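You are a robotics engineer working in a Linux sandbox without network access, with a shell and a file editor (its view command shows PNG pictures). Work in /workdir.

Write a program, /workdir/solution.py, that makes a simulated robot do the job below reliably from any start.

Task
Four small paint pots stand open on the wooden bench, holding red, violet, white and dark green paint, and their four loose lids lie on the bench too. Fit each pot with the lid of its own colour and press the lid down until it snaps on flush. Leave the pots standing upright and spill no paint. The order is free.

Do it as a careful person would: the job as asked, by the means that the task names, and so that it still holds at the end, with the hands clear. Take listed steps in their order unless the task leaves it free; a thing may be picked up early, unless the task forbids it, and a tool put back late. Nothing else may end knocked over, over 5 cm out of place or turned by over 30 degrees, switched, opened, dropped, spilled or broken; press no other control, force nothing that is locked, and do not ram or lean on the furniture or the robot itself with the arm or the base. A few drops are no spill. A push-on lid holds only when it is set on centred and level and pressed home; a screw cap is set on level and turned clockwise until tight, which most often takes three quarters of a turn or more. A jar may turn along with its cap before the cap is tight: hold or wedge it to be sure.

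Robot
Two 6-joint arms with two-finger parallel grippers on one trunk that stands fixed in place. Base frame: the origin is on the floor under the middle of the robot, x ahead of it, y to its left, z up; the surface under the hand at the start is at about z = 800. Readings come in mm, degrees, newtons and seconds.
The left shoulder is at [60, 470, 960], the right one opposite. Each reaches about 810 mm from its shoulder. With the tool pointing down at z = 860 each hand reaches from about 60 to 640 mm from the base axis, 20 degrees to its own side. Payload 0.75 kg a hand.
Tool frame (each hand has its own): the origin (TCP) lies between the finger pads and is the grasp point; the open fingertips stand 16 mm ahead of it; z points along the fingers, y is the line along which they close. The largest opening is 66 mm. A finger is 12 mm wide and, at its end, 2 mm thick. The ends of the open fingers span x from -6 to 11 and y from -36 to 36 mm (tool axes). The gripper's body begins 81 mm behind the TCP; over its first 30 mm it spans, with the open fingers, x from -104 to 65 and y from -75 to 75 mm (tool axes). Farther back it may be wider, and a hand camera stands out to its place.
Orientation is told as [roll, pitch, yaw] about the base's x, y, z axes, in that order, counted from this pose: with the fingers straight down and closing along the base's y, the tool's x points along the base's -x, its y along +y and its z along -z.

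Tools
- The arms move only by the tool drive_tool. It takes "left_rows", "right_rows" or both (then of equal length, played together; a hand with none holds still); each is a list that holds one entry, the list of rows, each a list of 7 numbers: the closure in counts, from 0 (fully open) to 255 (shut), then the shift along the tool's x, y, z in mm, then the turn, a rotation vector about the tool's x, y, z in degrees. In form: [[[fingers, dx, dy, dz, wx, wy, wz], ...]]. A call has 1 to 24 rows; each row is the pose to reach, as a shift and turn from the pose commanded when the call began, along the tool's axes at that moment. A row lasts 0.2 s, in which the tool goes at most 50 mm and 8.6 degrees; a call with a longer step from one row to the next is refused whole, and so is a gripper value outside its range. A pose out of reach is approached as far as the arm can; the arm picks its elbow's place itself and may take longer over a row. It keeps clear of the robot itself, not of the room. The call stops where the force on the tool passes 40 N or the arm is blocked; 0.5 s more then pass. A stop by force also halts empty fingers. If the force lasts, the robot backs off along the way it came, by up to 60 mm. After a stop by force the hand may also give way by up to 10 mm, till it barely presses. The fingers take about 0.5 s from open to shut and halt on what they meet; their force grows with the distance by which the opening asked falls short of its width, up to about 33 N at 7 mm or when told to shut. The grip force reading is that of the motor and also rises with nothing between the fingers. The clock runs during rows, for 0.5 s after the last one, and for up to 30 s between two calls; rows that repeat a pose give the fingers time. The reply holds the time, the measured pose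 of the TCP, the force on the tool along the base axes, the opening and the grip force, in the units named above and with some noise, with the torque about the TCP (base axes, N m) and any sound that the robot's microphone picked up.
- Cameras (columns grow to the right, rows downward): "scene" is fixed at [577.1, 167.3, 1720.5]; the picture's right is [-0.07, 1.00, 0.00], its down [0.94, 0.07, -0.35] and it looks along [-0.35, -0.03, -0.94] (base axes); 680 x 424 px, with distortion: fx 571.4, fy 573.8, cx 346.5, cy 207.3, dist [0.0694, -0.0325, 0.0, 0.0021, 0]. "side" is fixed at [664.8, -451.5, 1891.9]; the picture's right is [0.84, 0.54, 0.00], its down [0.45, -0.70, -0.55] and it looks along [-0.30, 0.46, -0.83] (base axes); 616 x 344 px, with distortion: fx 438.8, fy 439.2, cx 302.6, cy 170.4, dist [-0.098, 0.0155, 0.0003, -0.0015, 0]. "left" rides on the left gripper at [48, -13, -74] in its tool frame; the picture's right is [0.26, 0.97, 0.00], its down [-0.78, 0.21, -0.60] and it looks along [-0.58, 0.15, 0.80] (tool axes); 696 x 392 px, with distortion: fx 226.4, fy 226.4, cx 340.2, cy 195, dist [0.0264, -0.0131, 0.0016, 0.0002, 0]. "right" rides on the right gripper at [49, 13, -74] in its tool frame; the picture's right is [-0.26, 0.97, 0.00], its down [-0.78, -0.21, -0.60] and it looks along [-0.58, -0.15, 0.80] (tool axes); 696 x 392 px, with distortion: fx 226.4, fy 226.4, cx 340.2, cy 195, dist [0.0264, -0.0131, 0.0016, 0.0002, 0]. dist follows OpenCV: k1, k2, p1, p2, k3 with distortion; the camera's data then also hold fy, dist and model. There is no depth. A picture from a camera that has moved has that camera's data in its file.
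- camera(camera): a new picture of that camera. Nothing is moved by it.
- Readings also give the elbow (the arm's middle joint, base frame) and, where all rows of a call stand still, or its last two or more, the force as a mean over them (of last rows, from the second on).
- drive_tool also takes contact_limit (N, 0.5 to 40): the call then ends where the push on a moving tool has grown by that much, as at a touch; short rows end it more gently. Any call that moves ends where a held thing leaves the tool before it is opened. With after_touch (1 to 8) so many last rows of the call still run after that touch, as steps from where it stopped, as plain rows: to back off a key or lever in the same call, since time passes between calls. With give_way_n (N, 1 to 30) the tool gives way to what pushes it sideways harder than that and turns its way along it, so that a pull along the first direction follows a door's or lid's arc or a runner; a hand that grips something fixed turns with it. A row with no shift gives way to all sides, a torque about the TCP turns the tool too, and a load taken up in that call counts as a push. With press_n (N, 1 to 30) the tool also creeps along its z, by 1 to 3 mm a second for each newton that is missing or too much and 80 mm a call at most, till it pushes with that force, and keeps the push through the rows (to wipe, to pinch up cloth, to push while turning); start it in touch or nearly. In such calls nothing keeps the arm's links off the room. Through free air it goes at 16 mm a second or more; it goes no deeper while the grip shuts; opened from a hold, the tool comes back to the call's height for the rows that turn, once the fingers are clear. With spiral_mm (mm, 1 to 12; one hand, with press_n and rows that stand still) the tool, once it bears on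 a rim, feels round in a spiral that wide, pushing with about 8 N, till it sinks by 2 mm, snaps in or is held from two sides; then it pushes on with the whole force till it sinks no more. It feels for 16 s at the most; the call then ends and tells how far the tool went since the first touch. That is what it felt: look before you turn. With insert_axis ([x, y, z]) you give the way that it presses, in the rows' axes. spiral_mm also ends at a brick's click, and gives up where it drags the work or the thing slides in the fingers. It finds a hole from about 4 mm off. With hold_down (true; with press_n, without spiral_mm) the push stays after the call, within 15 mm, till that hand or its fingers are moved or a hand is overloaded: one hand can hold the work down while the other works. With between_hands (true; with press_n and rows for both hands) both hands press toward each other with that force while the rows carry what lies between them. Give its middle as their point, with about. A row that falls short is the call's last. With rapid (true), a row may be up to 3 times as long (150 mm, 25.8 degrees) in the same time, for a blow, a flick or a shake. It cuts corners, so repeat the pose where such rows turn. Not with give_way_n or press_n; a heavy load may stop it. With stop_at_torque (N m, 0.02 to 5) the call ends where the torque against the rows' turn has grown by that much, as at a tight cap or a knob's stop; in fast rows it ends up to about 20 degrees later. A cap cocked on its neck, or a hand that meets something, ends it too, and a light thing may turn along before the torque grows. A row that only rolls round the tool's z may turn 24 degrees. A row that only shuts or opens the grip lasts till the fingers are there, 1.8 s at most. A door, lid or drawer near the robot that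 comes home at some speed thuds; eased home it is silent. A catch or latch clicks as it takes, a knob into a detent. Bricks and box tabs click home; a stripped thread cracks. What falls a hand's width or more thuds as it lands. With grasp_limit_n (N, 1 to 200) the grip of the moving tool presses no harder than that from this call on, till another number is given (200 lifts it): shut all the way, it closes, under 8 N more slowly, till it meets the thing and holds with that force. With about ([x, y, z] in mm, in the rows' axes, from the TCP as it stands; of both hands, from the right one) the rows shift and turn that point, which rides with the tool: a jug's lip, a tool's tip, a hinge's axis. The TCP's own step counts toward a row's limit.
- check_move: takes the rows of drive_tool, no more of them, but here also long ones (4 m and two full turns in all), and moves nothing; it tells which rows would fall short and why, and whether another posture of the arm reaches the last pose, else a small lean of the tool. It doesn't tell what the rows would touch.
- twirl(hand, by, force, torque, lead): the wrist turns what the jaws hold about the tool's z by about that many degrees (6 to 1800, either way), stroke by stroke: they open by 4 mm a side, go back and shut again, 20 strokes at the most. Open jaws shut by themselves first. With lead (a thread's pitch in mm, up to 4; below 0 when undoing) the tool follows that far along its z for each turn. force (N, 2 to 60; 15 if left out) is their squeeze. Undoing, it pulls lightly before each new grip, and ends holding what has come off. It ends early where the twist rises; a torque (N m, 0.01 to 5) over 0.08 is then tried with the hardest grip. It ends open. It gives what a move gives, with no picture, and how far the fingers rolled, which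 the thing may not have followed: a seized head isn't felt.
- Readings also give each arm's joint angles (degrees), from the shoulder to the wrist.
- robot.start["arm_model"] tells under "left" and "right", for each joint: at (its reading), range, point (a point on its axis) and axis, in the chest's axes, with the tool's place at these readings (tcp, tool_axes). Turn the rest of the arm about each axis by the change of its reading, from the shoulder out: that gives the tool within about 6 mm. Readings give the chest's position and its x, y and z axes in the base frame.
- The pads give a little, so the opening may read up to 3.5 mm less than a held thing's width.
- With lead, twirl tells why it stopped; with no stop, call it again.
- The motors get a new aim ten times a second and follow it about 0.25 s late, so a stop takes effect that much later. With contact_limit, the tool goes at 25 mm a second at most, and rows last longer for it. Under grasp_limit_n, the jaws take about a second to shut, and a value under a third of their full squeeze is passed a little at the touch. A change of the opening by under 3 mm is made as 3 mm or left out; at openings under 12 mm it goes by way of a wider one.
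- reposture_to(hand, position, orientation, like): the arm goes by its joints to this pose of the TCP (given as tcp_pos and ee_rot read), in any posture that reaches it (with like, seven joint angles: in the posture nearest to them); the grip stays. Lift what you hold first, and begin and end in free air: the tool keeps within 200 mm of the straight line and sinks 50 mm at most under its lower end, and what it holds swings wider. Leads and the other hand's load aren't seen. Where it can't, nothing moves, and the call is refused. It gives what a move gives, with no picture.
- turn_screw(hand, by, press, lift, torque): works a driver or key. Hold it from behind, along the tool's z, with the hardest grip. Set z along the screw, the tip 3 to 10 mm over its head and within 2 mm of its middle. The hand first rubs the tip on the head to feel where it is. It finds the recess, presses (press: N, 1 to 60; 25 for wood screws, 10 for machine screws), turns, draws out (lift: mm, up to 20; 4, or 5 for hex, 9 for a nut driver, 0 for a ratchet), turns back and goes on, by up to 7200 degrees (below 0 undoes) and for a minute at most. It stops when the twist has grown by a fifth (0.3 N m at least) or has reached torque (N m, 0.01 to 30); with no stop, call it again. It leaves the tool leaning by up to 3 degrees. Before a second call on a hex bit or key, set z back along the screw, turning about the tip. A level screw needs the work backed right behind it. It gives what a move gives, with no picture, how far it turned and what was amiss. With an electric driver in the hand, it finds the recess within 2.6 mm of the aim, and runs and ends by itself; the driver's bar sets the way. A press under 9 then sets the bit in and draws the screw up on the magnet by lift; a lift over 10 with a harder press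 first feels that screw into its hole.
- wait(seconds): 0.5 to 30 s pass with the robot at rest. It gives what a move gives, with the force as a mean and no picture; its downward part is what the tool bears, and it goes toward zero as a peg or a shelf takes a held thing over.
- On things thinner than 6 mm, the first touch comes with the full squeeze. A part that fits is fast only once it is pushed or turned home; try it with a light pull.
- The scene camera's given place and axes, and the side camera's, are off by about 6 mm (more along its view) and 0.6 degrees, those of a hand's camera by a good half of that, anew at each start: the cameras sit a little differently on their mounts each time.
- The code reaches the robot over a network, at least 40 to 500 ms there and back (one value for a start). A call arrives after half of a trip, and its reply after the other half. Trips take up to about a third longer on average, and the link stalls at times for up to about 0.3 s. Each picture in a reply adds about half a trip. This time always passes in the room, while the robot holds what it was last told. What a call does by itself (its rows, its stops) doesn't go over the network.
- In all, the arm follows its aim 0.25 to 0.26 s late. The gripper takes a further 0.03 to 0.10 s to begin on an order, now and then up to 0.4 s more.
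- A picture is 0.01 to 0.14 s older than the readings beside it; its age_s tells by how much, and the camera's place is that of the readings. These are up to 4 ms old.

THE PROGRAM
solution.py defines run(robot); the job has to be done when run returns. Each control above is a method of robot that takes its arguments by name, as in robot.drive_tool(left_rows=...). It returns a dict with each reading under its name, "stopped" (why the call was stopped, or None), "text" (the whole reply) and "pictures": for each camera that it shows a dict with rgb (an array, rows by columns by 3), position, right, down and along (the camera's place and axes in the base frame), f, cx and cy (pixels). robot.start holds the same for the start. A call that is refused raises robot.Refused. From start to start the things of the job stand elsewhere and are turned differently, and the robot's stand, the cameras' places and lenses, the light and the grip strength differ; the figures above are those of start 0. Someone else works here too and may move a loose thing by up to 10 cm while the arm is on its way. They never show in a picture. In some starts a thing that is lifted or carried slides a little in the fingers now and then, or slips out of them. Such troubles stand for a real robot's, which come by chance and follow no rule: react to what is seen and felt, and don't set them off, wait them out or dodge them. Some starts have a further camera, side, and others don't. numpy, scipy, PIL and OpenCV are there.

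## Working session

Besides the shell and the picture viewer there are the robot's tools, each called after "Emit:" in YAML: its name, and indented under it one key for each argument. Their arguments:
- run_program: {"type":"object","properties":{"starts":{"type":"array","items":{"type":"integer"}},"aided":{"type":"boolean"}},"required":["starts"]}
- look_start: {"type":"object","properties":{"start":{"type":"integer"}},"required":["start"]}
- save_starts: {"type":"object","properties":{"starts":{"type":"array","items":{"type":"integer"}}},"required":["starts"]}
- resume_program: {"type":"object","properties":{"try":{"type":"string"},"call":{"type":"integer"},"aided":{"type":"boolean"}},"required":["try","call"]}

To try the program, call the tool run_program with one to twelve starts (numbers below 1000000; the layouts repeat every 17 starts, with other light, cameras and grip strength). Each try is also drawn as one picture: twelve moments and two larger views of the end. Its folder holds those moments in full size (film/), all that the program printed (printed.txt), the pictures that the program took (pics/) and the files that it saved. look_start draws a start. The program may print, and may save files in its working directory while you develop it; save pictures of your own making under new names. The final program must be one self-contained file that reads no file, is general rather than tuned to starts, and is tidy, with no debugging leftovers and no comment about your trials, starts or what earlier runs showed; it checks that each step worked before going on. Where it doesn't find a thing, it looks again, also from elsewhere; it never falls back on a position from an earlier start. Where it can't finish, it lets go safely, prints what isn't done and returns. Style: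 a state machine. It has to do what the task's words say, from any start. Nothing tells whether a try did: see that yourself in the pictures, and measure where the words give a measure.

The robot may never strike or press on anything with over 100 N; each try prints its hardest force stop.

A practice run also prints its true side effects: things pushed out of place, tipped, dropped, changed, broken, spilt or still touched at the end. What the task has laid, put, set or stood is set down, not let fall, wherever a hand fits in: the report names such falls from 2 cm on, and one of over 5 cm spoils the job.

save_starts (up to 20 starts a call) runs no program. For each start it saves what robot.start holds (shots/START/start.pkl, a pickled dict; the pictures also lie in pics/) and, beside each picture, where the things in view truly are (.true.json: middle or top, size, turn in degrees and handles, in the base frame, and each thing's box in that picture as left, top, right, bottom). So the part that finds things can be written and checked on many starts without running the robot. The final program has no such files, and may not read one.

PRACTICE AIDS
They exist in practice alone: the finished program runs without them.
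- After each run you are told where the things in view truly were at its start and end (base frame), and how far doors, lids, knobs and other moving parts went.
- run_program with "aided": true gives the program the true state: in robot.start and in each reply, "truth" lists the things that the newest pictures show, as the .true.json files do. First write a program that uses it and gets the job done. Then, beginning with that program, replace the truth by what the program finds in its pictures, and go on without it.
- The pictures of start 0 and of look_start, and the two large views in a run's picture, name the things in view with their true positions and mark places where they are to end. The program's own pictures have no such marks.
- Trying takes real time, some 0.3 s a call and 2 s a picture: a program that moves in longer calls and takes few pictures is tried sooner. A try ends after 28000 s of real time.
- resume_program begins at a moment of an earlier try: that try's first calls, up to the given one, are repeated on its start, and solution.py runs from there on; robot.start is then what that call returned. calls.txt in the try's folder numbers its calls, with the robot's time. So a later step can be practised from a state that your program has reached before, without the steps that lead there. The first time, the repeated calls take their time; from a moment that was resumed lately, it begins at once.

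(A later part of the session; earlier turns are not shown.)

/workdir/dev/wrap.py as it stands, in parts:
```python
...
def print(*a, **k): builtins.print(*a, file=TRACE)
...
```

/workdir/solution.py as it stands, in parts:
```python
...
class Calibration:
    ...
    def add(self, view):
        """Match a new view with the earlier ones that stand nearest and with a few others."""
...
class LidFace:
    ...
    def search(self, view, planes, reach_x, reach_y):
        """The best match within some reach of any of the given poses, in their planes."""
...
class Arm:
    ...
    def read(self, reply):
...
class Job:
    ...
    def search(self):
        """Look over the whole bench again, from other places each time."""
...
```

```bash
cd /workdir && sed -n 1470,1745p solution.py
```

```text
    def choose(self):
        """Take the next colour, with the hand and the lean that suit both its lid and its pot."""
        bench = self.bench
        left = [colour for colour in COLOURS if colour not in bench.closed and self.count["pick", colour] < self.PICKS]
        found = [colour for colour in left if colour in bench.lids and colour in bench.pots]
        if self.count["setback"] > self.SETBACKS:
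            return self.finish
        if any(self.allows(("search", colour), self.SEARCHES) for colour in left if colour not in found):
            return self.search
        fallen = [colour for colour in left if bench.is_adrift(colour) and colour not in bench.lids]
        self.colour = next((colour for colour in fallen if self.allows(("topple", colour), self.TOPPLES)), None)
        if self.colour:
            return self.topple
        plans = [plan for colour in found for plan in self.plans(colour)]
        if not plans:
            self.colour = next((colour for colour in found if self.allows(("drag", colour), self.DRAGS)), None)
            return self.drag if self.colour else self.search if left and self.allows("last search", self.SEARCHES) else self.finish
        # A lid that has fallen goes first, as it may lie on another lid or on a pot.
        order = {colour: self.count["pick", colour] - 8 * bench.is_adrift(colour) for colour in found}
        self.plan = min(plans, key=lambda plan: plan.cost + 2 * (plan.arm is not self.arm) + order[plan.colour])
        self.colour, self.pot = self.plan.colour, None
        self.count[self.colour, self.plan.arm.hand, self.plan.lean] += 1
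        self.count["relay", self.colour] += self.plan.relay
        self.use(self.plan.arm)
        return self.find_pot if on_bench(bench.lids[self.colour]) and not self.plan.relay else self.find_lid

    def search(self):
        """Look over the whole bench again, from other places each time."""
        self.count["search"] += 1
        poses = (SURVEY[1::2], SURVEY[::2], SECOND_SURVEY)[self.count["search"] % 3]
        for arm in (self.arm, self.other):
            if arm.hand in self.bench.surveys:
                self.use(arm)
                self.survey(survey_postures(arm, poses))
        self.bench.note_surveys()
        return self.choose

    def drag(self):
        """Draw a lid that the open fingers cannot get at into the open, with shut fingertips on its top."""
        bench = self.bench
        way = on_bench(bench.lids[self.colour]) and bench.way_out(self.colour, self.calibrated)
        if not way:
            return self.search
        arm, postures, place = way
        self.use(arm)
        if self.has_moved(bench.lids, self.survey(lookouts(arm, postures[0], bench.lids[self.colour], LOOSE_LID))):
            raise Setback(f"the {self.colour} lid has been moved")
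        _, postures, place = bench.way_out(self.colour, [arm]) or way
        arm.set_fingers(SHUT)
        arm.travel(arm.raised(postures[0], 10))
        arm.follow([arm.raised(joints, -8) for joints in postures], 4, touching=True)
        arm.rise()
        arm.let_go()
        bench.lids[self.colour] = place
        bench.note(find_things(self.survey(lookouts(arm, postures[-1], place, LOOSE_LID)), around(place, 100)))
        return self.choose

    def topple(self):
        """Find a lid that stands on its edge or leans on a pot, and take it by its ends to lay it down."""
        bench = self.bench
        self.count["search", self.colour] = 0
        place = bench.upright_lid()
        arm, joints, _ = pinch(self.calibrated, place, bench.pots.values())
        self.use(arm)
        bench.surveys[arm.hand][-1] += self.tour(lookouts(arm, joints, place, LOOSE_LID))
        twist = (20, 0, -20)[self.count["topple", self.colour] % 3]  # a pinch that has missed is tried at another angle
        _, joints, lean = pinch([arm], nudged(bench.upright_lid(), [0, 0, 0, 0, 0, twist]), bench.pots.values())
        self.plan = Plan(self.colour, arm, lean, 0.0, relay=True)
        arm.travel(arm.raised(joints, 40))
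        arm.descend(arm.tool_at(joints), touching=False)
        arm.set_fingers(PINCHED)
        if not arm.holds_lid:
            raise Setback(f"the fingers did not close on the {self.colour} lid")
        # It is laid down like a flat lid that hangs below the fingers, with the hand tipped so that it cannot stay upright.
        arm.grip = shifted(planned_grip(32 if lean < 16 else lean - 32), 24 * UP)
        arm.rise()
        return self.put_down

    def find_pot(self):
        """Measure the pot from postures close to the one that will set the lid on."""
        arm, self.pot = self.arm, None
        self.aim_at_pot()
        views = self.tour(lookouts(arm, self.station.joints, self.bench.pots[self.colour], OPEN_POT))
        arm.calibration.improve(views)
        if self.has_moved(self.bench.pots, views):
            if arm.grip is not None and self.allows(("follow", self.colour), 3):
                return self.find_pot
            raise Setback(f"the {self.colour} pot has been moved")
        self.pot = measure_pot(views, self.bench.pots[self.colour])
        if self.pot is None:
            raise self.lose(self.bench.pots, "pot")
        self.bench.pots[self.colour] = self.pot
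        return self.find_lid if arm.grip is None else self.set_on

    def find_lid(self):
        """See that the lid and what stands around it are still where they were."""
        self.aim_at_lid()
        views = self.tour(lookouts(self.arm, self.station.joints, self.bench.lids[self.colour], LOOSE_LID)[:2])
        if self.has_moved(self.bench.lids, views):
            raise Setback(f"the {self.colour} lid has been moved")
        self.aim_at_lid()
        return self.grasp

    def grasp(self):
        """Take the lid by two sides, with the fingertips down on the bench."""
        arm, grip = self.arm, planned_grip(self.plan.lean)
        arm.travel(arm.raised(self.station.joints, 22))
        lid, face, whole = self.examine_lid(arm.look())
        self.count["pick", self.colour] += 1
        self.count["landing"] = self.count["search", self.colour] = 0
        arm.descend(lid @ inverse(grip), touching=lies_flat(lid))
        arm.set_fingers(SHUT)
        if abs(arm.opening - 2 * LID_RADIUS + 1) > 2.5:
            raise Setback(f"the fingers did not close on the {self.colour} lid")
        arm.grip, arm.face = grip, face
        arm.look()
        if (inverse(grip) @ arm.grip)[2, 3] < -4:
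            arm.let_go()
            raise Setback(f"the fingers hold only the edge of the {self.colour} lid")
        del self.bench.lids[self.colour]
        if face and not on_bench(lid) and distance(lid, self.bench.pots[self.colour]) < 10 and self.is_seated():
            self.station.lid = on_top(lid)
            return self.press
        arm.rise()
        return self.turn_over if face is None else self.bring if whole and not self.plan.relay else self.put_down

    def turn_over(self):
        """Hold an overturned lid out to the other hand, which takes it from its top."""
        giver, taker = self.arm, self.other
        offering, waiting, lid = meeting(giver, taker)
        giver.travel(offering)
        taker.travel(waiting)
        try:
            for reach, standoff in ((25, 30), (8, 12), (6, -2)):
                face, lid = self.bench.recognise_any(self.colour, taker.look(), lid, reach)
                taker.reach(facing(lid, standoff))
            taker.set_fingers(SHUT)
            if not taker.holds_lid:
                raise Setback(f"the other hand did not get the {self.colour} lid")
            taker.grip, taker.face = planned_grip(0), face
            self.arm = taker
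        finally:
            self.other.let_go()
            self.other.reach(nudged(self.other.tool, [0, 0, -50, 0, 0, 0]))
            self.other.home()
        taker.look()
        return self.put_down

    def bring(self):
        """Take the lid to a place over its pot and a little beyond, from where one picture shows them both."""
        arm = self.arm
        if self.pot is None:
            return self.find_pot
        self.aim_at_pot()
        peep = arm.joints_for(nudged(self.station.lid, [22 - self.plan.lean / 2, 0, 28, 0, 0, 0]) @ inverse(arm.grip))
        arm.travel(arm.raised(self.station.joints, 28) if peep is None else peep)
        seen = measure_pot([arm.look()], self.pot, least_sight=0.2)
        if seen is None or distance(seen, self.pot) > 2.5:
            return self.find_pot
        if self.count["landing"]:  # the last landing may have pushed the pot a little
            self.pot = seen
        return self.set_on

    def set_on(self):
        """Line the lid up just over the rim and lower it lightly."""
        arm = self.arm
        if not self.allows("landing", self.LANDINGS):
            raise Setback(f"the {self.colour} lid does not go on")
        self.aim_at_pot()
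        goal = self.station.lid
        arm.travel(arm.swung(self.station.joints, 22))
        arm.move([arm.swung(self.station.joints, 11)], 5)
        arm.line_up(shifted(goal, LID_OVERLAP * UP))
        self.lower_lid(2)
        arm.look()
        lid, height = arm.tool @ arm.grip, self.lid_height()
        centred = distance(lid, goal) < (5 if height < self.SEATED else 2.2)
        if arm.snapped or centred and height < 5.5 and not self.is_cocked():
            return self.press
        return self.put_down if self.has_slid() else self.bring

    def press(self):
        """Press harder step by step until the lid snaps; not hard, though, on one that tips or stays up on the rim."""
        arm, posture = self.arm, self.arm.joints
        rim_force = 20 if self.count["landing"] <= 2 else 26
        stopped = False
        for force in self.PRESS_FORCES:
            if not arm.snapped and not arm.bear(posture, force):
                stopped = True
            if arm.snapped:
                break
            arm.look()
            height = self.lid_height()
            if self.is_cocked() or height < self.SUNK or height > self.SEATED and (force >= rim_force or stopped):
                break
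        if not stopped:  # after a force stop the robot eases off by itself
            arm.relax()
        if arm.snapped:
            return self.release
        if not self.is_seated():
            return self.put_down if self.has_slid() else self.bring
        # A seated lid is never lifted again: if it holds after all, the pot would come with it.
        return self.regrip if self.allows(("regrip", self.colour), 2) else self.release

    def regrip(self):
        """Let a seated lid that will not snap settle by itself, and take hold of it again."""
        arm = self.arm
        held = arm.grip, arm.face
        arm.let_go()
        arm.set_fingers(SHUT)
        arm.grip, arm.face = held
        arm.look()
        return self.press

    def release(self):
        """Let go of the lid once the closed pot, which a force stop may have lifted, stands on the bench."""
        arm = self.arm
        for depth in (2, 7, 12):
            if arm.holds_lid and self.lid_height() > self.SEATED:
                self.lower_lid(depth)
        self.bench.closed.add(self.colour)
        if not arm.snapped:
            self.doubts[self.colour] = "was pressed hard, but not heard to snap"
        arm.let_go()
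        arm.rise()
        return self.check

    def check(self):
        """The lid has to be seen level and at the height of a closed one, from here or from elsewhere."""
        arm, goal = self.arm, self.station.lid
        for posture in [None, *lookouts(arm, arm.joints, goal, LIDDED_POT)]:
            view = arm.look() if posture is None else self.tour([posture])[0]
            lid = recognise(self.bench.faces[self.colour], view, goal, 10)[1]
            if lid is not None and abs(lid[2, 3] - goal[2, 3]) < 1.8 and tilt_of(lid) < 2.5:
                print(f"The {self.colour} lid sits flush on its pot.")
                return self.choose
        self.doubts[self.colour] = "was not seen flush"
        return self.choose

    def put_down(self):
        """Lay the held lid on bare bench: close by if this hand is to take it up again, else in the middle."""
        arm, bench = self.arm, self.bench
        onward = self.onward_plan(self.colour) if self.colour in bench.pots else self.plan
        near = arm.tool if onward.arm is arm and not self.plan.relay else MIDDLE
        station = bench.bare_station(arm, arm.grip, near, onward) or bench.bare_station(arm, planned_grip(16), near, onward)
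        if station is None:
            raise Setback("there is no room to lay the lid down")
        arm.travel(arm.raised(station.joints, 12))
        arm.settle(arm.raised(station.joints, -3))
        arm.let_go()
        bench.lids[self.colour] = station.lid
        arm.rise()
        return self.choose

    def recover(self):
        """Set down what is held and get clear."""
        arm = self.arm
        if arm.snapped:
            return self.release
        if arm.grip is not None and arm.holds_lid:
            return self.put_down
        arm.let_go()
        arm.rise()
        return self.choose if self.bench.surveys else self.prepare

    def finish(self):
        for arm in self.arms:
            if not arm.at_home:
                arm.home()
        return None


def run(robot):
    Job(robot).run()
```

```bash
cd /workdir && cat > dev/unused.py <<'E'
import ast,re,sys
src=open('solution.py').read()
t=ast.parse(src)
names=set()
for n in ast.walk(t):
    if isinstance(n,(ast.FunctionDef,ast.ClassDef)): names.add(n.name)
    elif isinstance(n,ast.Name) and isinstance(n.ctx,ast.Store): names.add(n.id)
    elif isinstance(n,ast.Attribute) and isinstance(n.ctx,ast.Store): names.add(n.attr)
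    elif isinstance(n,ast.alias): names.add(n.asname or n.name)
    elif isinstance(n,ast.arg): names.add(n.arg)
from collections import Counter
use=Counter()
for n in ast.walk(t):
    if isinstance(n,ast.Name) and isinstance(n.ctx,ast.Load): use[n.id]+=1
    elif isinstance(n,ast.Attribute) and isinstance(n.ctx,ast.Load): use[n.attr]+=1
print([n for n in names if not use[n]])
print(max(len(l) for l in src.splitlines()))
print([l for l in src.splitlines() if re.search(r'truth|open\(|debug|TODO|start \d|trial run',l)])
E
python3 dev/unused.py; md5sum solution.py
```

```text
['square_angle', '_', '__init__']
141
[]
1960f3eb468faad924ae2149f3d6a2f4  solution.py
```

Emit:
run_program:
  starts: [138,139,140,141,142,143,144,145,146,147,148,149]

```text
start 138: the program ran to its end; ended at 504 s after 274 calls; force stops 0; side effects: none; picture: runs/039_start138/film.png
truly, at the start (base frame, mm): red paint pot middle [466.0, 331.0, 830.0], turned 89.0 degrees; violet paint pot middle [453.0, 77.0, 830.0], turned -90.0 degrees; white paint pot middle [451.0, -81.0, 830.0], turned 18.0 degrees; dark green paint pot middle [423.0, -256.0, 830.0], turned -3.0 degrees; red pot lid middle [370.0, 100.0, 804.0], turned -90.0 degrees; violet pot lid middle [370.0, 220.0, 804.0], turned -90.0 degrees; white pot lid middle [370.0, -140.0, 804.0], turned -90.0 degrees; dark green pot lid middle [370.0, -20.0, 804.0], turned -90.0 degrees; fine brush middle [490.0, 34.0, 803.0], turned 85.0 degrees; gessoed panel middle [615.0, 215.0, 809.0], turned -91.0 degrees; gilded panel middle [615.0, 75.0, 809.0], turned -89.0 degrees; agate burnisher middle [518.0, -260.0, 806.0], turned 90.0 degrees; gilding drawer middle [469.0, 107.0, 670.0], slid to 0.0 (shut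 0.0, open 340.0); varnish brush middle [547.0, -273.0, 806.0], turned 90.0 degrees; bare lime panel middle [615.0, 355.0, 809.0], turned -88.0 degrees; finished olive panel middle [615.0, -65.0, 809.0], turned -92.0 degrees
truly, at the end (base frame, mm): red paint pot middle [464.0, 331.0, 830.0], turned 90.0 degrees; violet paint pot middle [453.0, 78.0, 830.0], turned -90.0 degrees; white paint pot middle [451.0, -81.0, 830.0], turned 18.0 degrees; dark green paint pot middle [422.0, -257.0, 830.0], turned -3.0 degrees; red pot lid middle [464.0, 331.0, 860.0], turned -90.0 degrees; dark green pot lid middle [422.0, -257.0, 860.0], turned -93.0 degrees; agate burnisher middle [518.0, -260.0, 806.0], turned 90.0 degrees; sanding block middle [570.0, -440.0, 815.0], turned 0.0 degrees; water mister trigger middle [575.0, -654.0, 980.0], turned to -0.0 degrees (shut 0.0, open 20.0); sponge middle [570.0, -520.0, 816.0]; varnish brush middle [547.0, -273.0, 806.0], turned 90.0 degrees; bole brush middle [575.0, -270.0, 805.0], turned 90.0 degrees; violet pot lid middle [453.0, 78.0, 860.0], turned 0.0 degrees; white pot lid middle [451.0, -81.0, 860.0], turned 19.0 degrees; bare lime panel middle [615.0, 355.0, 809.0], turned -88.0 degrees
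truly, parts that move: gilding drawer slides from 0 (shut) to 340 (open) mm: 0 at the start, 0 to 0 on the way, 0 at the end; brush drawer slides from 0 (shut) to 340 (open) mm: 0 at the start, 0 to 0 on the way, 0 at the end; water mister trigger turns from 0 (shut) to 20 (open) degrees: -0 at the start, -0 to -0 on the way, -0 at the end; light box power button slides from 0 (shut) to 2 (open) mm: -0 at the start, -0 to -0 on the way, -0 at the end; card drawer slides from 0 (shut) to 340 (open) mm: 0 at the start, 0 to 0 on the way, 0 at the end
The white lid sits flush on its pot.
The dark green lid sits flush on its pot.
The violet lid sits flush on its pot.
The red lid sits flush on its pot.

start 139: the program ran to its end; ended at 483 s after 270 calls; force stops 0; side effects: none; picture: runs/039_start139/film.png
truly, at the start (base frame, mm): red paint pot middle [479.0, 265.0, 830.0], turned 105.0 degrees; violet paint pot middle [445.0, 55.0, 830.0], turned -50.0 degrees; white paint pot middle [463.0, -187.0, 830.0], turned -8.0 degrees; dark green paint pot middle [369.0, -270.0, 830.0], turned 146.0 degrees; dark green pot lid middle [370.0, -70.0, 804.0], turned -90.0 degrees; white pot lid middle [370.0, -190.0, 804.0], turned -90.0 degrees; red pot lid middle [370.0, 50.0, 804.0], turned -90.0 degrees; drying rack middle [630.0, 520.0, 850.0], turned -90.0 degrees; fine brush middle [488.0, 46.0, 803.0], turned 119.0 degrees; agate burnisher middle [518.0, -310.0, 806.0], turned 90.0 degrees; violet pot lid middle [370.0, 170.0, 804.0], turned -90.0 degrees; varnish brush middle [547.0, -323.0, 806.0], turned 90.0 degrees; finished olive panel middle [615.0, -115.0, 809.0], turned -92.0 degrees
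truly, at the end (base frame, mm): red paint pot middle [478.0, 265.0, 830.0], turned 105.0 degrees; violet paint pot middle [444.0, 56.0, 830.0], turned -50.0 degrees; white paint pot middle [462.0, -188.0, 830.0], turned -9.0 degrees; dark green paint pot middle [368.0, -270.0, 830.0], turned 146.0 degrees; dark green pot lid middle [368.0, -270.0, 860.0], turned -124.0 degrees; red pot lid middle [478.0, 265.0, 860.0], turned -164.0 degrees; white pot lid middle [462.0, -188.0, 860.0], turned 170.0 degrees; agate burnisher middle [518.0, -310.0, 806.0], turned 90.0 degrees; varnish brush middle [547.0, -323.0, 806.0], turned 90.0 degrees; sanding block middle [570.0, -490.0, 815.0], turned 0.0 degrees; bole brush middle [575.0, -320.0, 805.0], turned 90.0 degrees; sponge middle [570.0, -570.0, 816.0]; drying rack middle [630.0, 520.0, 850.0], turned -90.0 degrees; water mister trigger middle [575.0, -704.0, 980.0], turned to -0.0 degrees (shut 0.0, open 20.0)
truly, parts that move: brush drawer slides from 0 (shut) to 340 (open) mm: 0 at the start, 0 to 0 on the way, 0 at the end; water mister trigger turns from 0 (shut) to 20 (open) degrees: -0 at the start, -0 to -0 on the way, -0 at the end; gilding drawer slides from 0 (shut) to 340 (open) mm: 0 at the start, 0 to 0 on the way, 0 at the end; light box power button slides from 0 (shut) to 2 (open) mm: -0 at the start, -0 to -0 on the way, -0 at the end; card drawer slides from 0 (shut) to 340 (open) mm: 0 at the start, 0 to 0 on the way, 0 at the end
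The dark green lid sits flush on its pot.
The violet lid sits flush on its pot.
The red lid sits flush on its pot.
The white lid sits flush on its pot.

start 140: the simulator could not run this start; take another

start 141: the program ran to its end; ended at 638 s after 359 calls; force stops 0; side effects: none; picture: runs/039_start141/film.png
truly, at the start (base frame, mm): red paint pot middle [369.0, 249.0, 830.0], turned -28.0 degrees; violet paint pot middle [454.0, 80.0, 830.0], turned 135.0 degrees; white paint pot middle [461.0, -91.0, 830.0], turned 76.0 degrees; dark green paint pot middle [442.0, -185.0, 830.0], turned 171.0 degrees; dark green pot lid middle [370.0, -70.0, 804.0], turned -90.0 degrees; white pot lid middle [370.0, -190.0, 804.0], turned -90.0 degrees; red pot lid middle [370.0, 50.0, 804.0], turned -90.0 degrees; violet pot lid middle [370.0, 170.0, 804.0], turned -90.0 degrees; fine brush middle [390.0, 89.0, 803.0], turned -45.0 degrees; agate burnisher middle [518.0, -310.0, 806.0], turned 90.0 degrees; finished olive panel middle [615.0, -115.0, 809.0], turned -92.0 degrees; gilded panel middle [615.0, 25.0, 809.0], turned -89.0 degrees; varnish brush middle [547.0, -323.0, 806.0], turned 90.0 degrees
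truly, at the end (base frame, mm): red paint pot middle [369.0, 250.0, 830.0], turned -28.0 degrees; violet paint pot middle [454.0, 82.0, 830.0], turned 135.0 degrees; white paint pot middle [460.0, -92.0, 830.0], turned 76.0 degrees; dark green paint pot middle [434.0, -183.0, 830.0], turned 173.0 degrees; red pot lid middle [369.0, 250.0, 860.0], turned -118.0 degrees; dark green pot lid middle [434.0, -183.0, 860.0], turned -6.0 degrees; agate burnisher middle [518.0, -310.0, 806.0], turned 90.0 degrees; varnish brush middle [547.0, -323.0, 806.0], turned 90.0 degrees; sanding block middle [570.0, -490.0, 815.0], turned 0.0 degrees; bole brush middle [575.0, -320.0, 805.0], turned 90.0 degrees; sponge middle [570.0, -570.0, 816.0]; white pot lid middle [460.0, -92.0, 860.0], turned -14.0 degrees; drying rack middle [630.0, 520.0, 850.0], turned -90.0 degrees; violet pot lid middle [454.0, 82.0, 860.0], turned 45.0 degrees; fine brush middle [390.0, 89.0, 803.0], turned -45.0 degrees
truly, parts that move: brush drawer slides from 0 (shut) to 340 (open) mm: 0 at the start, 0 to 0 on the way, 0 at the end; gilding drawer slides from 0 (shut) to 340 (open) mm: 0 at the start, 0 to 0 on the way, 0 at the end; water mister trigger turns from 0 (shut) to 20 (open) degrees: -0 at the start, -0 to -0 on the way, -0 at the end; card drawer slides from 0 (shut) to 340 (open) mm: 0 at the start, 0 to 0 on the way, 0 at the end; light box power button slides from 0 (shut) to 2 (open) mm: -0 at the start, -0 to -0 on the way, -0 at the end
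The white lid sits flush on its pot.
press: the lid has slipped out of the fingers
The dark green lid sits flush on its pot.
The red lid sits flush on its pot.
The violet lid sits flush on its pot.

start 142: the program ran to its end; ended at 570 s after 274 calls; force stops 0; side effects: none; picture: runs/039_start142/film.png
truly, at the start (base frame, mm): red paint pot middle [466.0, 250.0, 830.0], turned -172.0 degrees; violet paint pot middle [467.0, 94.0, 830.0], turned -2.0 degrees; white paint pot middle [482.0, -12.0, 830.0], turned 148.0 degrees; dark green paint pot middle [453.0, -145.0, 830.0], turned -123.0 degrees; dark green pot lid middle [370.0, -70.0, 804.0], turned -90.0 degrees; white pot lid middle [370.0, -190.0, 804.0], turned -90.0 degrees; violet pot lid middle [370.0, 170.0, 804.0], turned -90.0 degrees; red pot lid middle [370.0, 50.0, 804.0], turned -90.0 degrees; fine brush middle [517.0, 130.0, 817.0], turned 170.0 degrees; agate burnisher middle [518.0, -310.0, 806.0], turned 90.0 degrees; gessoed panel middle [615.0, 165.0, 809.0], turned -91.0 degrees; finished olive panel middle [615.0, -115.0, 809.0], turned -92.0 degrees; varnish brush middle [547.0, -323.0, 806.0], turned 90.0 degrees; gilded panel middle [615.0, 25.0, 809.0], turned -89.0 degrees; bare lime panel middle [615.0, 305.0, 809.0], turned -88.0 degrees
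truly, at the end (base frame, mm): red paint pot middle [465.0, 250.0, 830.0], turned -171.0 degrees; violet paint pot middle [467.0, 94.0, 830.0], turned -2.0 degrees; white paint pot middle [481.0, -14.0, 830.0], turned 147.0 degrees; dark green paint pot middle [453.0, -145.0, 830.0], turned -123.0 degrees; red pot lid middle [465.0, 250.0, 860.0], turned -81.0 degrees; agate burnisher middle [518.0, -310.0, 806.0], turned 90.0 degrees; dark green pot lid middle [453.0, -145.0, 860.0], turned -122.0 degrees; varnish brush middle [547.0, -323.0, 806.0], turned 90.0 degrees; sanding block middle [570.0, -490.0, 815.0], turned 0.0 degrees; bole brush middle [575.0, -320.0, 805.0], turned 90.0 degrees; sponge middle [570.0, -570.0, 816.0]; water mister trigger middle [575.0, -704.0, 980.0], turned to -0.0 degrees (shut 0.0, open 20.0); violet pot lid middle [467.0, 94.0, 860.0], turned -92.0 degrees; drying rack middle [630.0, 520.0, 850.0], turned -90.0 degrees
truly, parts that move: water mister trigger turns from 0 (shut) to 20 (open) degrees: -0 at the start, -0 to -0 on the way, -0 at the end; gilding drawer slides from 0 (shut) to 340 (open) mm: 0 at the start, 0 to 0 on the way, 0 at the end; light box power button slides from 0 (shut) to 2 (open) mm: -0 at the start, -0 to -0 on the way, -0 at the end; card drawer slides from 0 (shut) to 340 (open) mm: 0 at the start, 0 to 0 on the way, 0 at the end
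The dark green lid sits flush on its pot.
The violet lid sits flush on its pot.
The red lid sits flush on its pot.
The white lid sits flush on its pot.

start 143: the program ran to its end; ended at 524 s after 290 calls; force stops 0; side effects: none; picture: runs/039_start143/film.png
truly, at the start (base frame, mm): red paint pot middle [412.0, 343.0, 830.0], turned -63.0 degrees; violet paint pot middle [490.0, 149.0, 830.0], turned 89.0 degrees; white paint pot middle [518.0, 74.0, 830.0], turned 113.0 degrees; dark green paint pot middle [524.0, -12.0, 830.0], turned -141.0 degrees; white pot lid middle [420.0, -90.0, 804.0], turned -90.0 degrees; dark green pot lid middle [420.0, 30.0, 804.0], turned -90.0 degrees; violet pot lid middle [420.0, 270.0, 804.0], turned -90.0 degrees; red pot lid middle [419.0, 150.0, 804.0], turned -91.0 degrees; fine brush middle [454.0, 189.0, 803.0], turned -96.0 degrees; agate burnisher middle [568.0, -210.0, 806.0], turned 90.0 degrees; varnish brush middle [597.0, -223.0, 806.0], turned 90.0 degrees
truly, at the end (base frame, mm): red paint pot middle [412.0, 342.0, 830.0], turned -63.0 degrees; violet paint pot middle [490.0, 149.0, 830.0], turned 89.0 degrees; white paint pot middle [516.0, 75.0, 830.0], turned 113.0 degrees; dark green paint pot middle [522.0, -11.0, 830.0], turned -141.0 degrees; red pot lid middle [412.0, 342.0, 860.0], turned -153.0 degrees; fine brush middle [454.0, 189.0, 803.0], turned -96.0 degrees; violet pot lid middle [490.0, 149.0, 860.0], turned 89.0 degrees; water mister trigger middle [625.0, -604.0, 980.0], turned to -0.0 degrees (shut 0.0, open 20.0); sanding block middle [620.0, -390.0, 815.0], turned 0.0 degrees; sponge middle [620.0, -470.0, 816.0]
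truly, parts that move: water mister trigger turns from 0 (shut) to 20 (open) degrees: -0 at the start, -0 to -0 on the way, -0 at the end; gilding drawer slides from 0 (shut) to 340 (open) mm: 0 at the start, 0 to 0 on the way, 0 at the end; brush drawer slides from 0 (shut) to 340 (open) mm: 0 at the start, 0 to 0 on the way, 0 at the end; card drawer slides from 0 (shut) to 340 (open) mm: 0 at the start, 0 to 0 on the way, 0 at the end; light box power button slides from 0 (shut) to 2 (open) mm: -0 at the start, -0 to -0 on the way, -0 at the end
The red lid sits flush on its pot.
The violet lid sits flush on its pot.
The dark green lid sits flush on its pot.
The white lid sits flush on its pot.

start 144: the program ran to its end; ended at 520 s after 290 calls; force stops 0; side effects: none; picture: runs/039_start144/film.png
truly, at the start (base frame, mm): red paint pot middle [418.0, 313.0, 830.0], turned 10.0 degrees; violet paint pot middle [445.0, 109.0, 830.0], turned -170.0 degrees; white paint pot middle [445.0, -135.0, 830.0], turned 80.0 degrees; dark green paint pot middle [436.0, -213.0, 830.0], turned -117.0 degrees; white pot lid middle [370.0, -140.0, 804.0], turned -90.0 degrees; dark green pot lid middle [370.0, -20.0, 804.0], turned -90.0 degrees; fine brush middle [410.0, 61.0, 803.0], turned 4.0 degrees; red pot lid middle [370.0, 100.0, 804.0], turned -90.0 degrees; violet pot lid middle [370.0, 220.0, 804.0], turned -90.0 degrees; agate burnisher middle [518.0, -260.0, 806.0], turned 90.0 degrees; varnish brush middle [547.0, -273.0, 806.0], turned 90.0 degrees; finished olive panel middle [615.0, -65.0, 809.0], turned -92.0 degrees; bole brush middle [575.0, -270.0, 805.0], turned 90.0 degrees; flat gesso brush middle [625.0, -270.0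, 808.0], turned 90.0 degrees; gilded panel middle [615.0, 75.0, 809.0], turned -89.0 degrees; gesso lid middle [725.0, -190.0, 858.0], turned -90.0 degrees
truly, at the end (base frame, mm): red paint pot middle [417.0, 314.0, 830.0], turned 10.0 degrees; violet paint pot middle [445.0, 109.0, 830.0], turned -170.0 degrees; white paint pot middle [445.0, -134.0, 830.0], turned 81.0 degrees; dark green paint pot middle [435.0, -213.0, 830.0], turned -117.0 degrees; red pot lid middle [417.0, 314.0, 860.0], turned -80.0 degrees; dark green pot lid middle [435.0, -213.0, 860.0], turned -116.0 degrees; white pot lid middle [445.0, -134.0, 860.0], turned -9.0 degrees; agate burnisher middle [518.0, -260.0, 806.0], turned 90.0 degrees; sanding block middle [570.0, -440.0, 815.0], turned 0.0 degrees; water mister trigger middle [575.0, -654.0, 980.0], turned to -0.0 degrees (shut 0.0, open 20.0); sponge middle [570.0, -520.0, 816.0]; violet pot lid middle [445.0, 109.0, 860.0], turned 99.0 degrees; varnish brush middle [547.0, -273.0, 806.0], turned 90.0 degrees; bole brush middle [575.0, -270.0, 805.0], turned 90.0 degrees; bare lime panel middle [615.0, 355.0, 809.0], turned -88.0 degrees; drying rack middle [630.0, 570.0, 850.0], turned -90.0 degrees
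truly, parts that move: light box power button slides from 0 (shut) to 2 (open) mm: -0 at the start, -0 to -0 on the way, -0 at the end; water mister trigger turns from 0 (shut) to 20 (open) degrees: -0 at the start, -0 to -0 on the way, -0 at the end
The dark green lid sits flush on its pot.
The white lid sits flush on its pot.
The violet lid sits flush on its pot.
The red lid sits flush on its pot.

start 145: the program ran to its end; ended at 474 s after 255 calls; force stops 0; side effects: none; picture: runs/039_start145/film.png
truly, at the start (base frame, mm): red paint pot middle [476.0, 273.0, 830.0], turned -91.0 degrees; violet paint pot middle [454.0, 7.0, 830.0], turned 25.0 degrees; white paint pot middle [471.0, -159.0, 830.0], turned 17.0 degrees; dark green paint pot middle [391.0, -272.0, 830.0], turned -1.0 degrees; white pot lid middle [370.0, -190.0, 804.0], turned -90.0 degrees; dark green pot lid middle [370.0, -70.0, 804.0], turned -90.0 degrees; red pot lid middle [369.0, 50.0, 804.0], turned -90.0 degrees; violet pot lid middle [370.0, 170.0, 804.0], turned -90.0 degrees; fine brush middle [481.0, 67.0, 803.0], turned -156.0 degrees; agate burnisher middle [518.0, -310.0, 806.0], turned 90.0 degrees; varnish brush middle [547.0, -323.0, 806.0], turned 90.0 degrees; finished olive panel middle [615.0, -115.0, 809.0], turned -92.0 degrees; bole brush middle [575.0, -320.0, 805.0], turned 90.0 degrees; flat gesso brush middle [625.0, -320.0, 808.0], turned 90.0 degrees; gilded panel middle [615.0, 25.0, 809.0], turned -89.0 degrees; card drawer middle [469.0, -298.0, 670.0], slid to 0.0 (shut 0.0, open 340.0)
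truly, at the end (base frame, mm): red paint pot middle [474.0, 273.0, 830.0], turned -91.0 degrees; violet paint pot middle [452.0, 10.0, 830.0], turned 25.0 degrees; white paint pot middle [470.0, -160.0, 830.0], turned 17.0 degrees; dark green paint pot middle [390.0, -272.0, 830.0], turned -1.0 degrees; dark green pot lid middle [390.0, -272.0, 860.0], turned 179.0 degrees; red pot lid middle [474.0, 273.0, 860.0], turned -91.0 degrees; agate burnisher middle [518.0, -310.0, 806.0], turned 90.0 degrees; white pot lid middle [470.0, -160.0, 860.0], turned 17.0 degrees; varnish brush middle [547.0, -323.0, 806.0], turned 90.0 degrees; sanding block middle [570.0, -490.0, 815.0], turned 0.0 degrees; bole brush middle [575.0, -320.0, 805.0], turned 90.0 degrees; sponge middle [570.0, -570.0, 816.0]; drying rack middle [630.0, 520.0, 850.0], turned -90.0 degrees; water mister trigger middle [575.0, -704.0, 980.0], turned to -0.0 degrees (shut 0.0, open 20.0)
truly, parts that move: card drawer slides from 0 (shut) to 340 (open) mm: 0 at the start, 0 to 0 on the way, 0 at the end; water mister trigger turns from 0 (shut) to 20 (open) degrees: -0 at the start, -0 to -0 on the way, -0 at the end; brush drawer slides from 0 (shut) to 340 (open) mm: 0 at the start, 0 to 0 on the way, 0 at the end; gilding drawer slides from 0 (shut) to 340 (open) mm: 0 at the start, 0 to 0 on the way, 0 at the end; light box power button slides from 0 (shut) to 2 (open) mm: -0 at the start, -0 to -0 on the way, -0 at the end
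The dark green lid sits flush on its pot.
The white lid sits flush on its pot.
The red lid sits flush on its pot.
The violet lid sits flush on its pot.

start 146: the program ran to its end; ended at 464 s after 274 calls; force stops 0; side effects: none; picture: runs/039_start146/film.png
truly, at the start (base frame, mm): red paint pot middle [463.0, 345.0, 830.0], turned 118.0 degrees; violet paint pot middle [528.0, 196.0, 830.0], turned 63.0 degrees; white paint pot middle [502.0, 24.0, 830.0], turned -28.0 degrees; dark green paint pot middle [533.0, -106.0, 830.0], turned 122.0 degrees; white pot lid middle [420.0, -140.0, 804.0], turned -90.0 degrees; dark green pot lid middle [420.0, -20.0, 804.0], turned -90.0 degrees; violet pot lid middle [420.0, 220.0, 804.0], turned -90.0 degrees; red pot lid middle [420.0, 100.0, 804.0], turned -90.0 degrees; fine brush middle [514.0, 251.0, 803.0], turned -122.0 degrees; agate burnisher middle [568.0, -260.0, 806.0], turned 90.0 degrees; varnish brush middle [597.0, -273.0, 806.0], turned 90.0 degrees; bole brush middle [625.0, -270.0, 805.0], turned 90.0 degrees; finished olive panel middle [665.0, -65.0, 809.0], turned -92.0 degrees; card drawer middle [519.0, -248.0, 670.0], slid to 0.0 (shut 0.0, open 340.0); flat gesso brush middle [675.0, -270.0, 808.0], turned 90.0 degrees; gilded panel middle [665.0, 75.0, 809.0], turned -89.0 degrees
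truly, at the end (base frame, mm): red paint pot middle [461.0, 347.0, 830.0], turned 119.0 degrees; violet paint pot middle [526.0, 197.0, 830.0], turned 63.0 degrees; white paint pot middle [502.0, 23.0, 830.0], turned -28.0 degrees; dark green paint pot middle [533.0, -106.0, 830.0], turned 122.0 degrees; red pot lid middle [461.0, 347.0, 860.0], turned 28.0 degrees; fine brush middle [514.0, 251.0, 803.0], turned -122.0 degrees; violet pot lid middle [526.0, 197.0, 860.0], turned -27.0 degrees; agate burnisher middle [568.0, -260.0, 806.0], turned 90.0 degrees; sanding block middle [620.0, -440.0, 815.0], turned 0.0 degrees; water mister trigger middle [625.0, -654.0, 980.0], turned to -0.0 degrees (shut 0.0, open 20.0)
truly, parts that move: card drawer slides from 0 (shut) to 340 (open) mm: 0 at the start, 0 to 0 on the way, 0 at the end; gilding drawer slides from 0 (shut) to 340 (open) mm: 0 at the start, 0 to 0 on the way, 0 at the end; light box power button slides from 0 (shut) to 2 (open) mm: -0 at the start, -0 to -0 on the way, -0 at the end; water mister trigger turns from 0 (shut) to 20 (open) degrees: -0 at the start, -0 to -0 on the way, -0 at the end
The dark green lid sits flush on its pot.
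The red lid sits flush on its pot.
The violet lid sits flush on its pot.
The white lid sits flush on its pot.

start 147: the program ran to its end; ended at 651 s after 307 calls; force stops 0; side effects: none; picture: runs/039_start147/film.png
truly, at the start (base frame, mm): red paint pot middle [467.0, 351.0, 830.0], turned 93.0 degrees; violet paint pot middle [464.0, 119.0, 830.0], turned -12.0 degrees; white paint pot middle [461.0, -26.0, 830.0], turned 89.0 degrees; dark green paint pot middle [370.0, -181.0, 830.0], turned -152.0 degrees; white pot lid middle [370.0, -90.0, 804.0], turned -90.0 degrees; dark green pot lid middle [370.0, 30.0, 804.0], turned -90.0 degrees; agate burnisher middle [518.0, -210.0, 806.0], turned 90.0 degrees; red pot lid middle [370.0, 150.0, 804.0], turned -90.0 degrees; violet pot lid middle [370.0, 270.0, 804.0], turned -90.0 degrees; varnish brush middle [547.0, -223.0, 806.0], turned 90.0 degrees; bole brush middle [575.0, -220.0, 805.0], turned 90.0 degrees; finished olive panel middle [615.0, -15.0, 809.0], turned -92.0 degrees; fine brush middle [519.0, 147.0, 817.0], turned 158.0 degrees; flat gesso brush middle [625.0, -220.0, 808.0], turned 90.0 degrees; gilded panel middle [615.0, 125.0, 809.0], turned -89.0 degrees; sanding block middle [570.0, -390.0, 815.0], turned 0.0 degrees
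truly, at the end (base frame, mm): red paint pot middle [467.0, 351.0, 830.0], turned 93.0 degrees; violet paint pot middle [464.0, 119.0, 830.0], turned -12.0 degrees; white paint pot middle [460.0, -27.0, 830.0], turned 90.0 degrees; dark green paint pot middle [370.0, -181.0, 830.0], turned -152.0 degrees; red pot lid middle [467.0, 351.0, 860.0], turned -87.0 degrees; dark green pot lid middle [370.0, -181.0, 860.0], turned -63.0 degrees; water mister trigger middle [575.0, -604.0, 980.0], turned to -0.0 degrees (shut 0.0, open 20.0); sanding block middle [570.0, -390.0, 815.0], turned 0.0 degrees; sponge middle [570.0, -470.0, 816.0]; violet pot lid middle [464.0, 119.0, 860.0], turned -12.0 degrees; agate burnisher middle [518.0, -210.0, 806.0], turned 90.0 degrees; water mister middle [575.0, -635.0, 912.0], turned -90.0 degrees; varnish brush middle [547.0, -223.0, 806.0], turned 90.0 degrees; teaspoon middle [565.0, -535.0, 807.0], turned 0.0 degrees; bare lime panel middle [615.0, 405.0, 809.0], turned -88.0 degrees; stirring stick middle [515.0, -660.0, 802.0], turned -90.0 degrees
truly, parts that move: gilding drawer slides from 0 (shut) to 340 (open) mm: 0 at the start, 0 to 0 on the way, 0 at the end; light box power button slides from 0 (shut) to 2 (open) mm: -0 at the start, -0 to -0 on the way, -0 at the end; water mister trigger turns from 0 (shut) to 20 (open) degrees: -0 at the start, -0 to -0 on the way, -0 at the end
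The violet lid sits flush on its pot.
The red lid sits flush on its pot.
The dark green lid sits flush on its pot.
The white lid sits flush on its pot.

start 148: the simulator could not run this start; take another

start 149: the simulator could not run this start; take another
```

View /workdir/runs/039_start141/film.png

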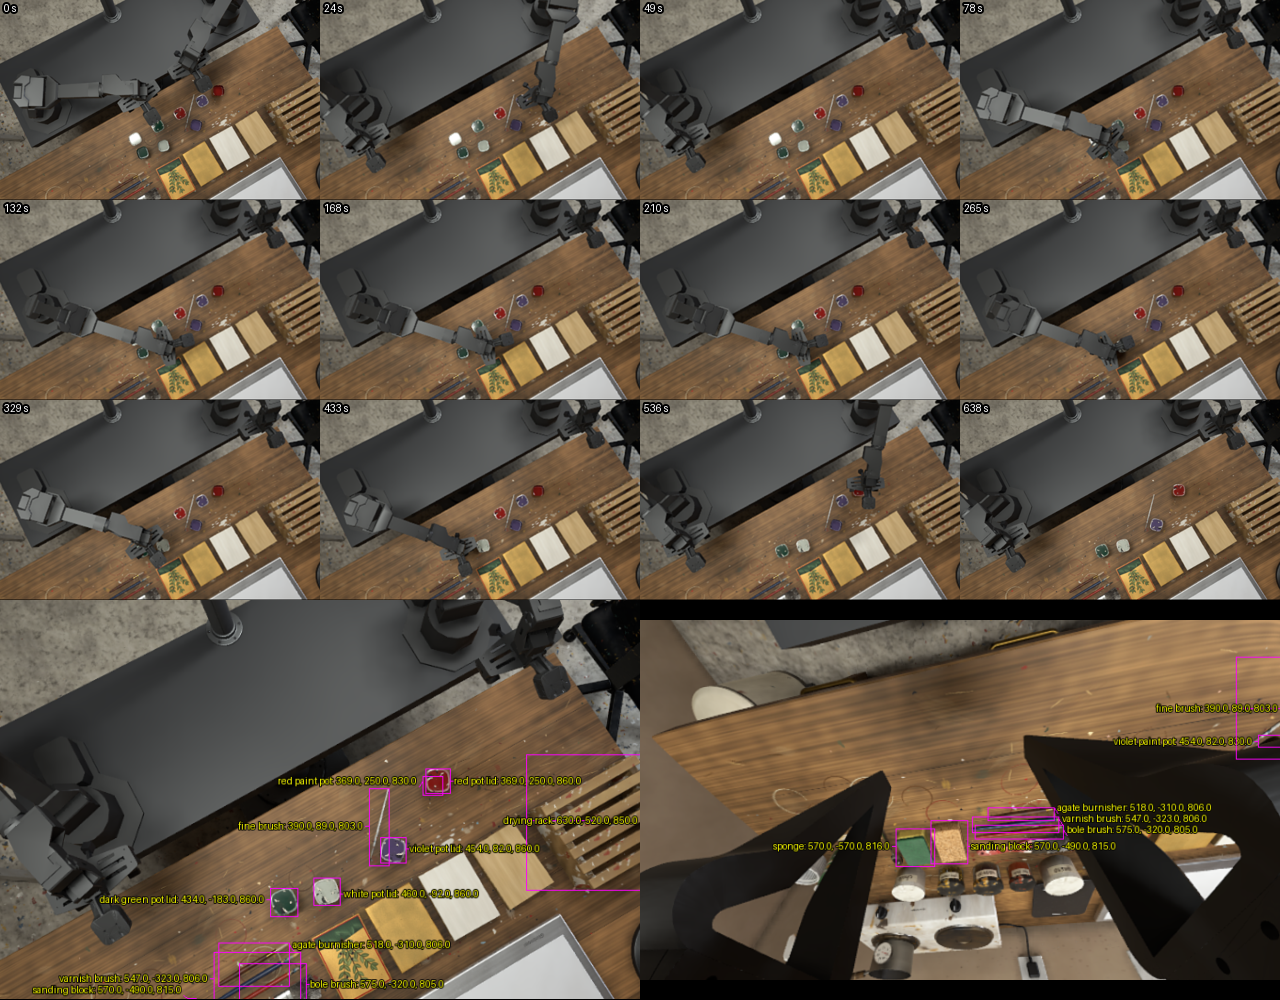

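```bash
cd /workdir && ls runs/039_start143 runs/039_start143/film && ls runs/039_start143/pics | tail -5 && head -c 1500 runs/039_start141/calls.txt; grep -n "square_angle" -r src dev/*.py | head
```

```text
runs/039_start143:
calls.txt
film
film.png
pics
printed.txt
solution.py

runs/039_start143/film:
00_0s.png
01_27s.png
02_47s.png
03_74s.png
04_127s.png
05_154s.png
06_194s.png
07_230s.png
08_294s.png
09_365s.png
10_431s.png
11_524s.png
318_left.png
321_left.json
321_left.png
328_left.json
328_left.png
1 1.8 s reposture_to
2 3.6 s reposture_to
3 7.4 s drive_tool
4 8.6 s wait
5 8.7 s camera
6 11.3 s drive_tool
7 12.5 s wait
8 12.7 s camera
9 15.2 s drive_tool
10 16.4 s wait
11 16.6 s camera
12 19.1 s drive_tool
13 20.3 s wait
14 20.5 s camera
15 23.1 s drive_tool
16 24.2 s wait
17 24.4 s camera
18 27.0 s drive_tool
19 28.1 s wait
20 28.3 s camera
21 30.9 s drive_tool
22 32.1 s wait
23 32.2 s camera
24 34.8 s drive_tool
25 36.0 s wait
26 36.1 s camera
27 38.7 s drive_tool
28 39.9 s wait
29 40.0 s camera
30 43.8 s drive_tool
31 45.0 s wait
32 45.1 s camera
33 49.3 s reposture_to
34 53.0 s drive_tool
35 54.2 s wait
36 54.3 s camera
37 57.0 s drive_tool
38 58.1 s wait
39 58.3 s camera
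40 60.9 s drive_tool
41 62.0 s wait
42 62.2 s camera
43 64.8 s drive_tool
44 65.9 s wait
45 66.1 s camera
46 68.7 s drive_tool
47 69.8 s wait
48 70.0 s camera
49 72.6 s drive_tool
50 73.7 s wait
51 73.9 s camera
52 76.5 s drive_tool
53 77.7 s wait
54 77.8 s camera
55 80.4 s drive_tool
56 81.6 s wait
57 81.7 s camera
58 84.3 s drive_tool
59 85.5 s wait
60 85.7 s camera
61 89.5 s drive_tool
62 90.6 s wait
63 90.8 s camera
64 124.5 s drive_tool
65 125.7 s wait
66 125.9 s camera
67 128.5 s drive_tool
68 129.6 s wait
69 129.8 s camera
70 132.4 s drive_tool
71 133.5 s wait
72 133.7 s camera
73 139.4 s drive_tool
74 140.5 s wait
75 140.7 s camera
76 143.3 s drive_tool
77 144.4 s wait
78 144.6 s camera
79 148.3 s drive_tool
80 151.0 s drive_tool
81 152.2 s wait
82 152.3 s camera
83 154.5 s drive_tool
84 15src/a_geom.py:100:def square_angle(angle):
dev/t39.py:48:        S[o,e['colour']].append([s.min(),s.mean(),max(abs(square_angle(yaw_of(f[0])-yaw_of(p))) for f in F),abs(square_angle(yaw_of(p)-T['yaw'])),distance(p,ref),np.sqrt(np.mean([distance(q,p)**2 for q in singles])),p[2,3]-859.6])
dev/t40.py:23:    row=[R[0][1].min(),R[1][1].min(),square_angle(yaw_of(R[0][0])-T['yaw']),square_angle(yaw_of(R[1][0])-T['yaw']),distance(R[0][0],R[1][0]),min(sc),max(off or [0])]
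dev/t42.py:58:        S[o,c].append([s.min(),s.mean(),max(abs(square_angle(yaw_of(f[0])-yaw_of(p))) for f in F),abs(square_angle(yaw_of(p)-T['yaw'])),0,np.sqrt(np.mean([distance(q,p)**2 for q in singles])),p[2,3]-859.6])
dev/t43.py:21:    im=rect(v,p); cv2.putText(im,f"{run[2]}_{run[9:]} {e['n']} {T['tilt']}",(2,11),0,0.4,(0,255,255)); cv2.putText(im,f"{sh[0]:.2f} {p[2,3]:.1f} {square_angle(yaw_of(p)-T['yaw']):.1f}",(2,166),0,0.4,(0,255,255)); ims.append((e['colour'],im))
dev/t5.py:19:            ob=np.degrees(np.arctan2(np.linalg.norm(d[:2]),-d[2])); res[c].append([ob,e@u,u[0]*e[1]-u[1]*e[0],square_angle(yaw_of(Q)-yaw_of(P)),s[0]])
dev/t7.py:15:        print(run,c,kind,[round(s,2) for _,s in pk[:2]],(pk[0][0]-P)[:2,3],round(square_angle(yaw_of(pk[0][0])-yaw_of(P))),'single',[round(outline_peaks([v],sh,(x-20,x+20,y-20,y+20))[0][1],2) if outline_peaks([v],sh,(x-20,x+20,y-20,y+20)) else 0 for v in W])
dev/t9.py:20:            if sample(v.free,v.project(carry(Q,outline(24.5)[0]))[None]).mean()>.85: E.append([e@u,u[0]*e[1]-u[1]*e[0],square_angle(yaw_of(S)-yaw_of(Q)),s[0]])
dev/wrap.py:26:    return '' if not (l and p) else f"T {np.array(l['centre'][:2]) - p['centre'][:2]} z {l['centre'][2]} tilt {l.get('tilt')} dyaw {square_angle(l['yaw'] - p['yaw'])} pot {p['centre']} {p.get('tilt')}"
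```

```bash
cd /workdir && cat > dev/ends.py <<'E'
import sys,glob,cv2,numpy as np
ims=[]
for d in sorted(glob.glob(f'runs/{sys.argv[1]}_start*')):
    f=sorted(glob.glob(d+'/film/*.png'))
    if not f: continue
    im=cv2.imread(f[-1]); h,w=im.shape[:2]
    im=cv2.resize(im[int(h*.15):int(h*.95),int(w*.2):int(w*.85)],(520,400),interpolation=cv2.INTER_CUBIC)
    cv2.putText(im,d[5:],(4,16),0,0.55,(0,255,255),2); ims.append(im)
while len(ims)%3: ims.append(np.zeros_like(ims[0]))
cv2.imwrite('/tmp/ends.png',np.vstack([np.hstack(ims[i:i+3]) for i in range(0,len(ims),3)]))
E
python3 dev/ends.py 039
```

```text
(no output)
```

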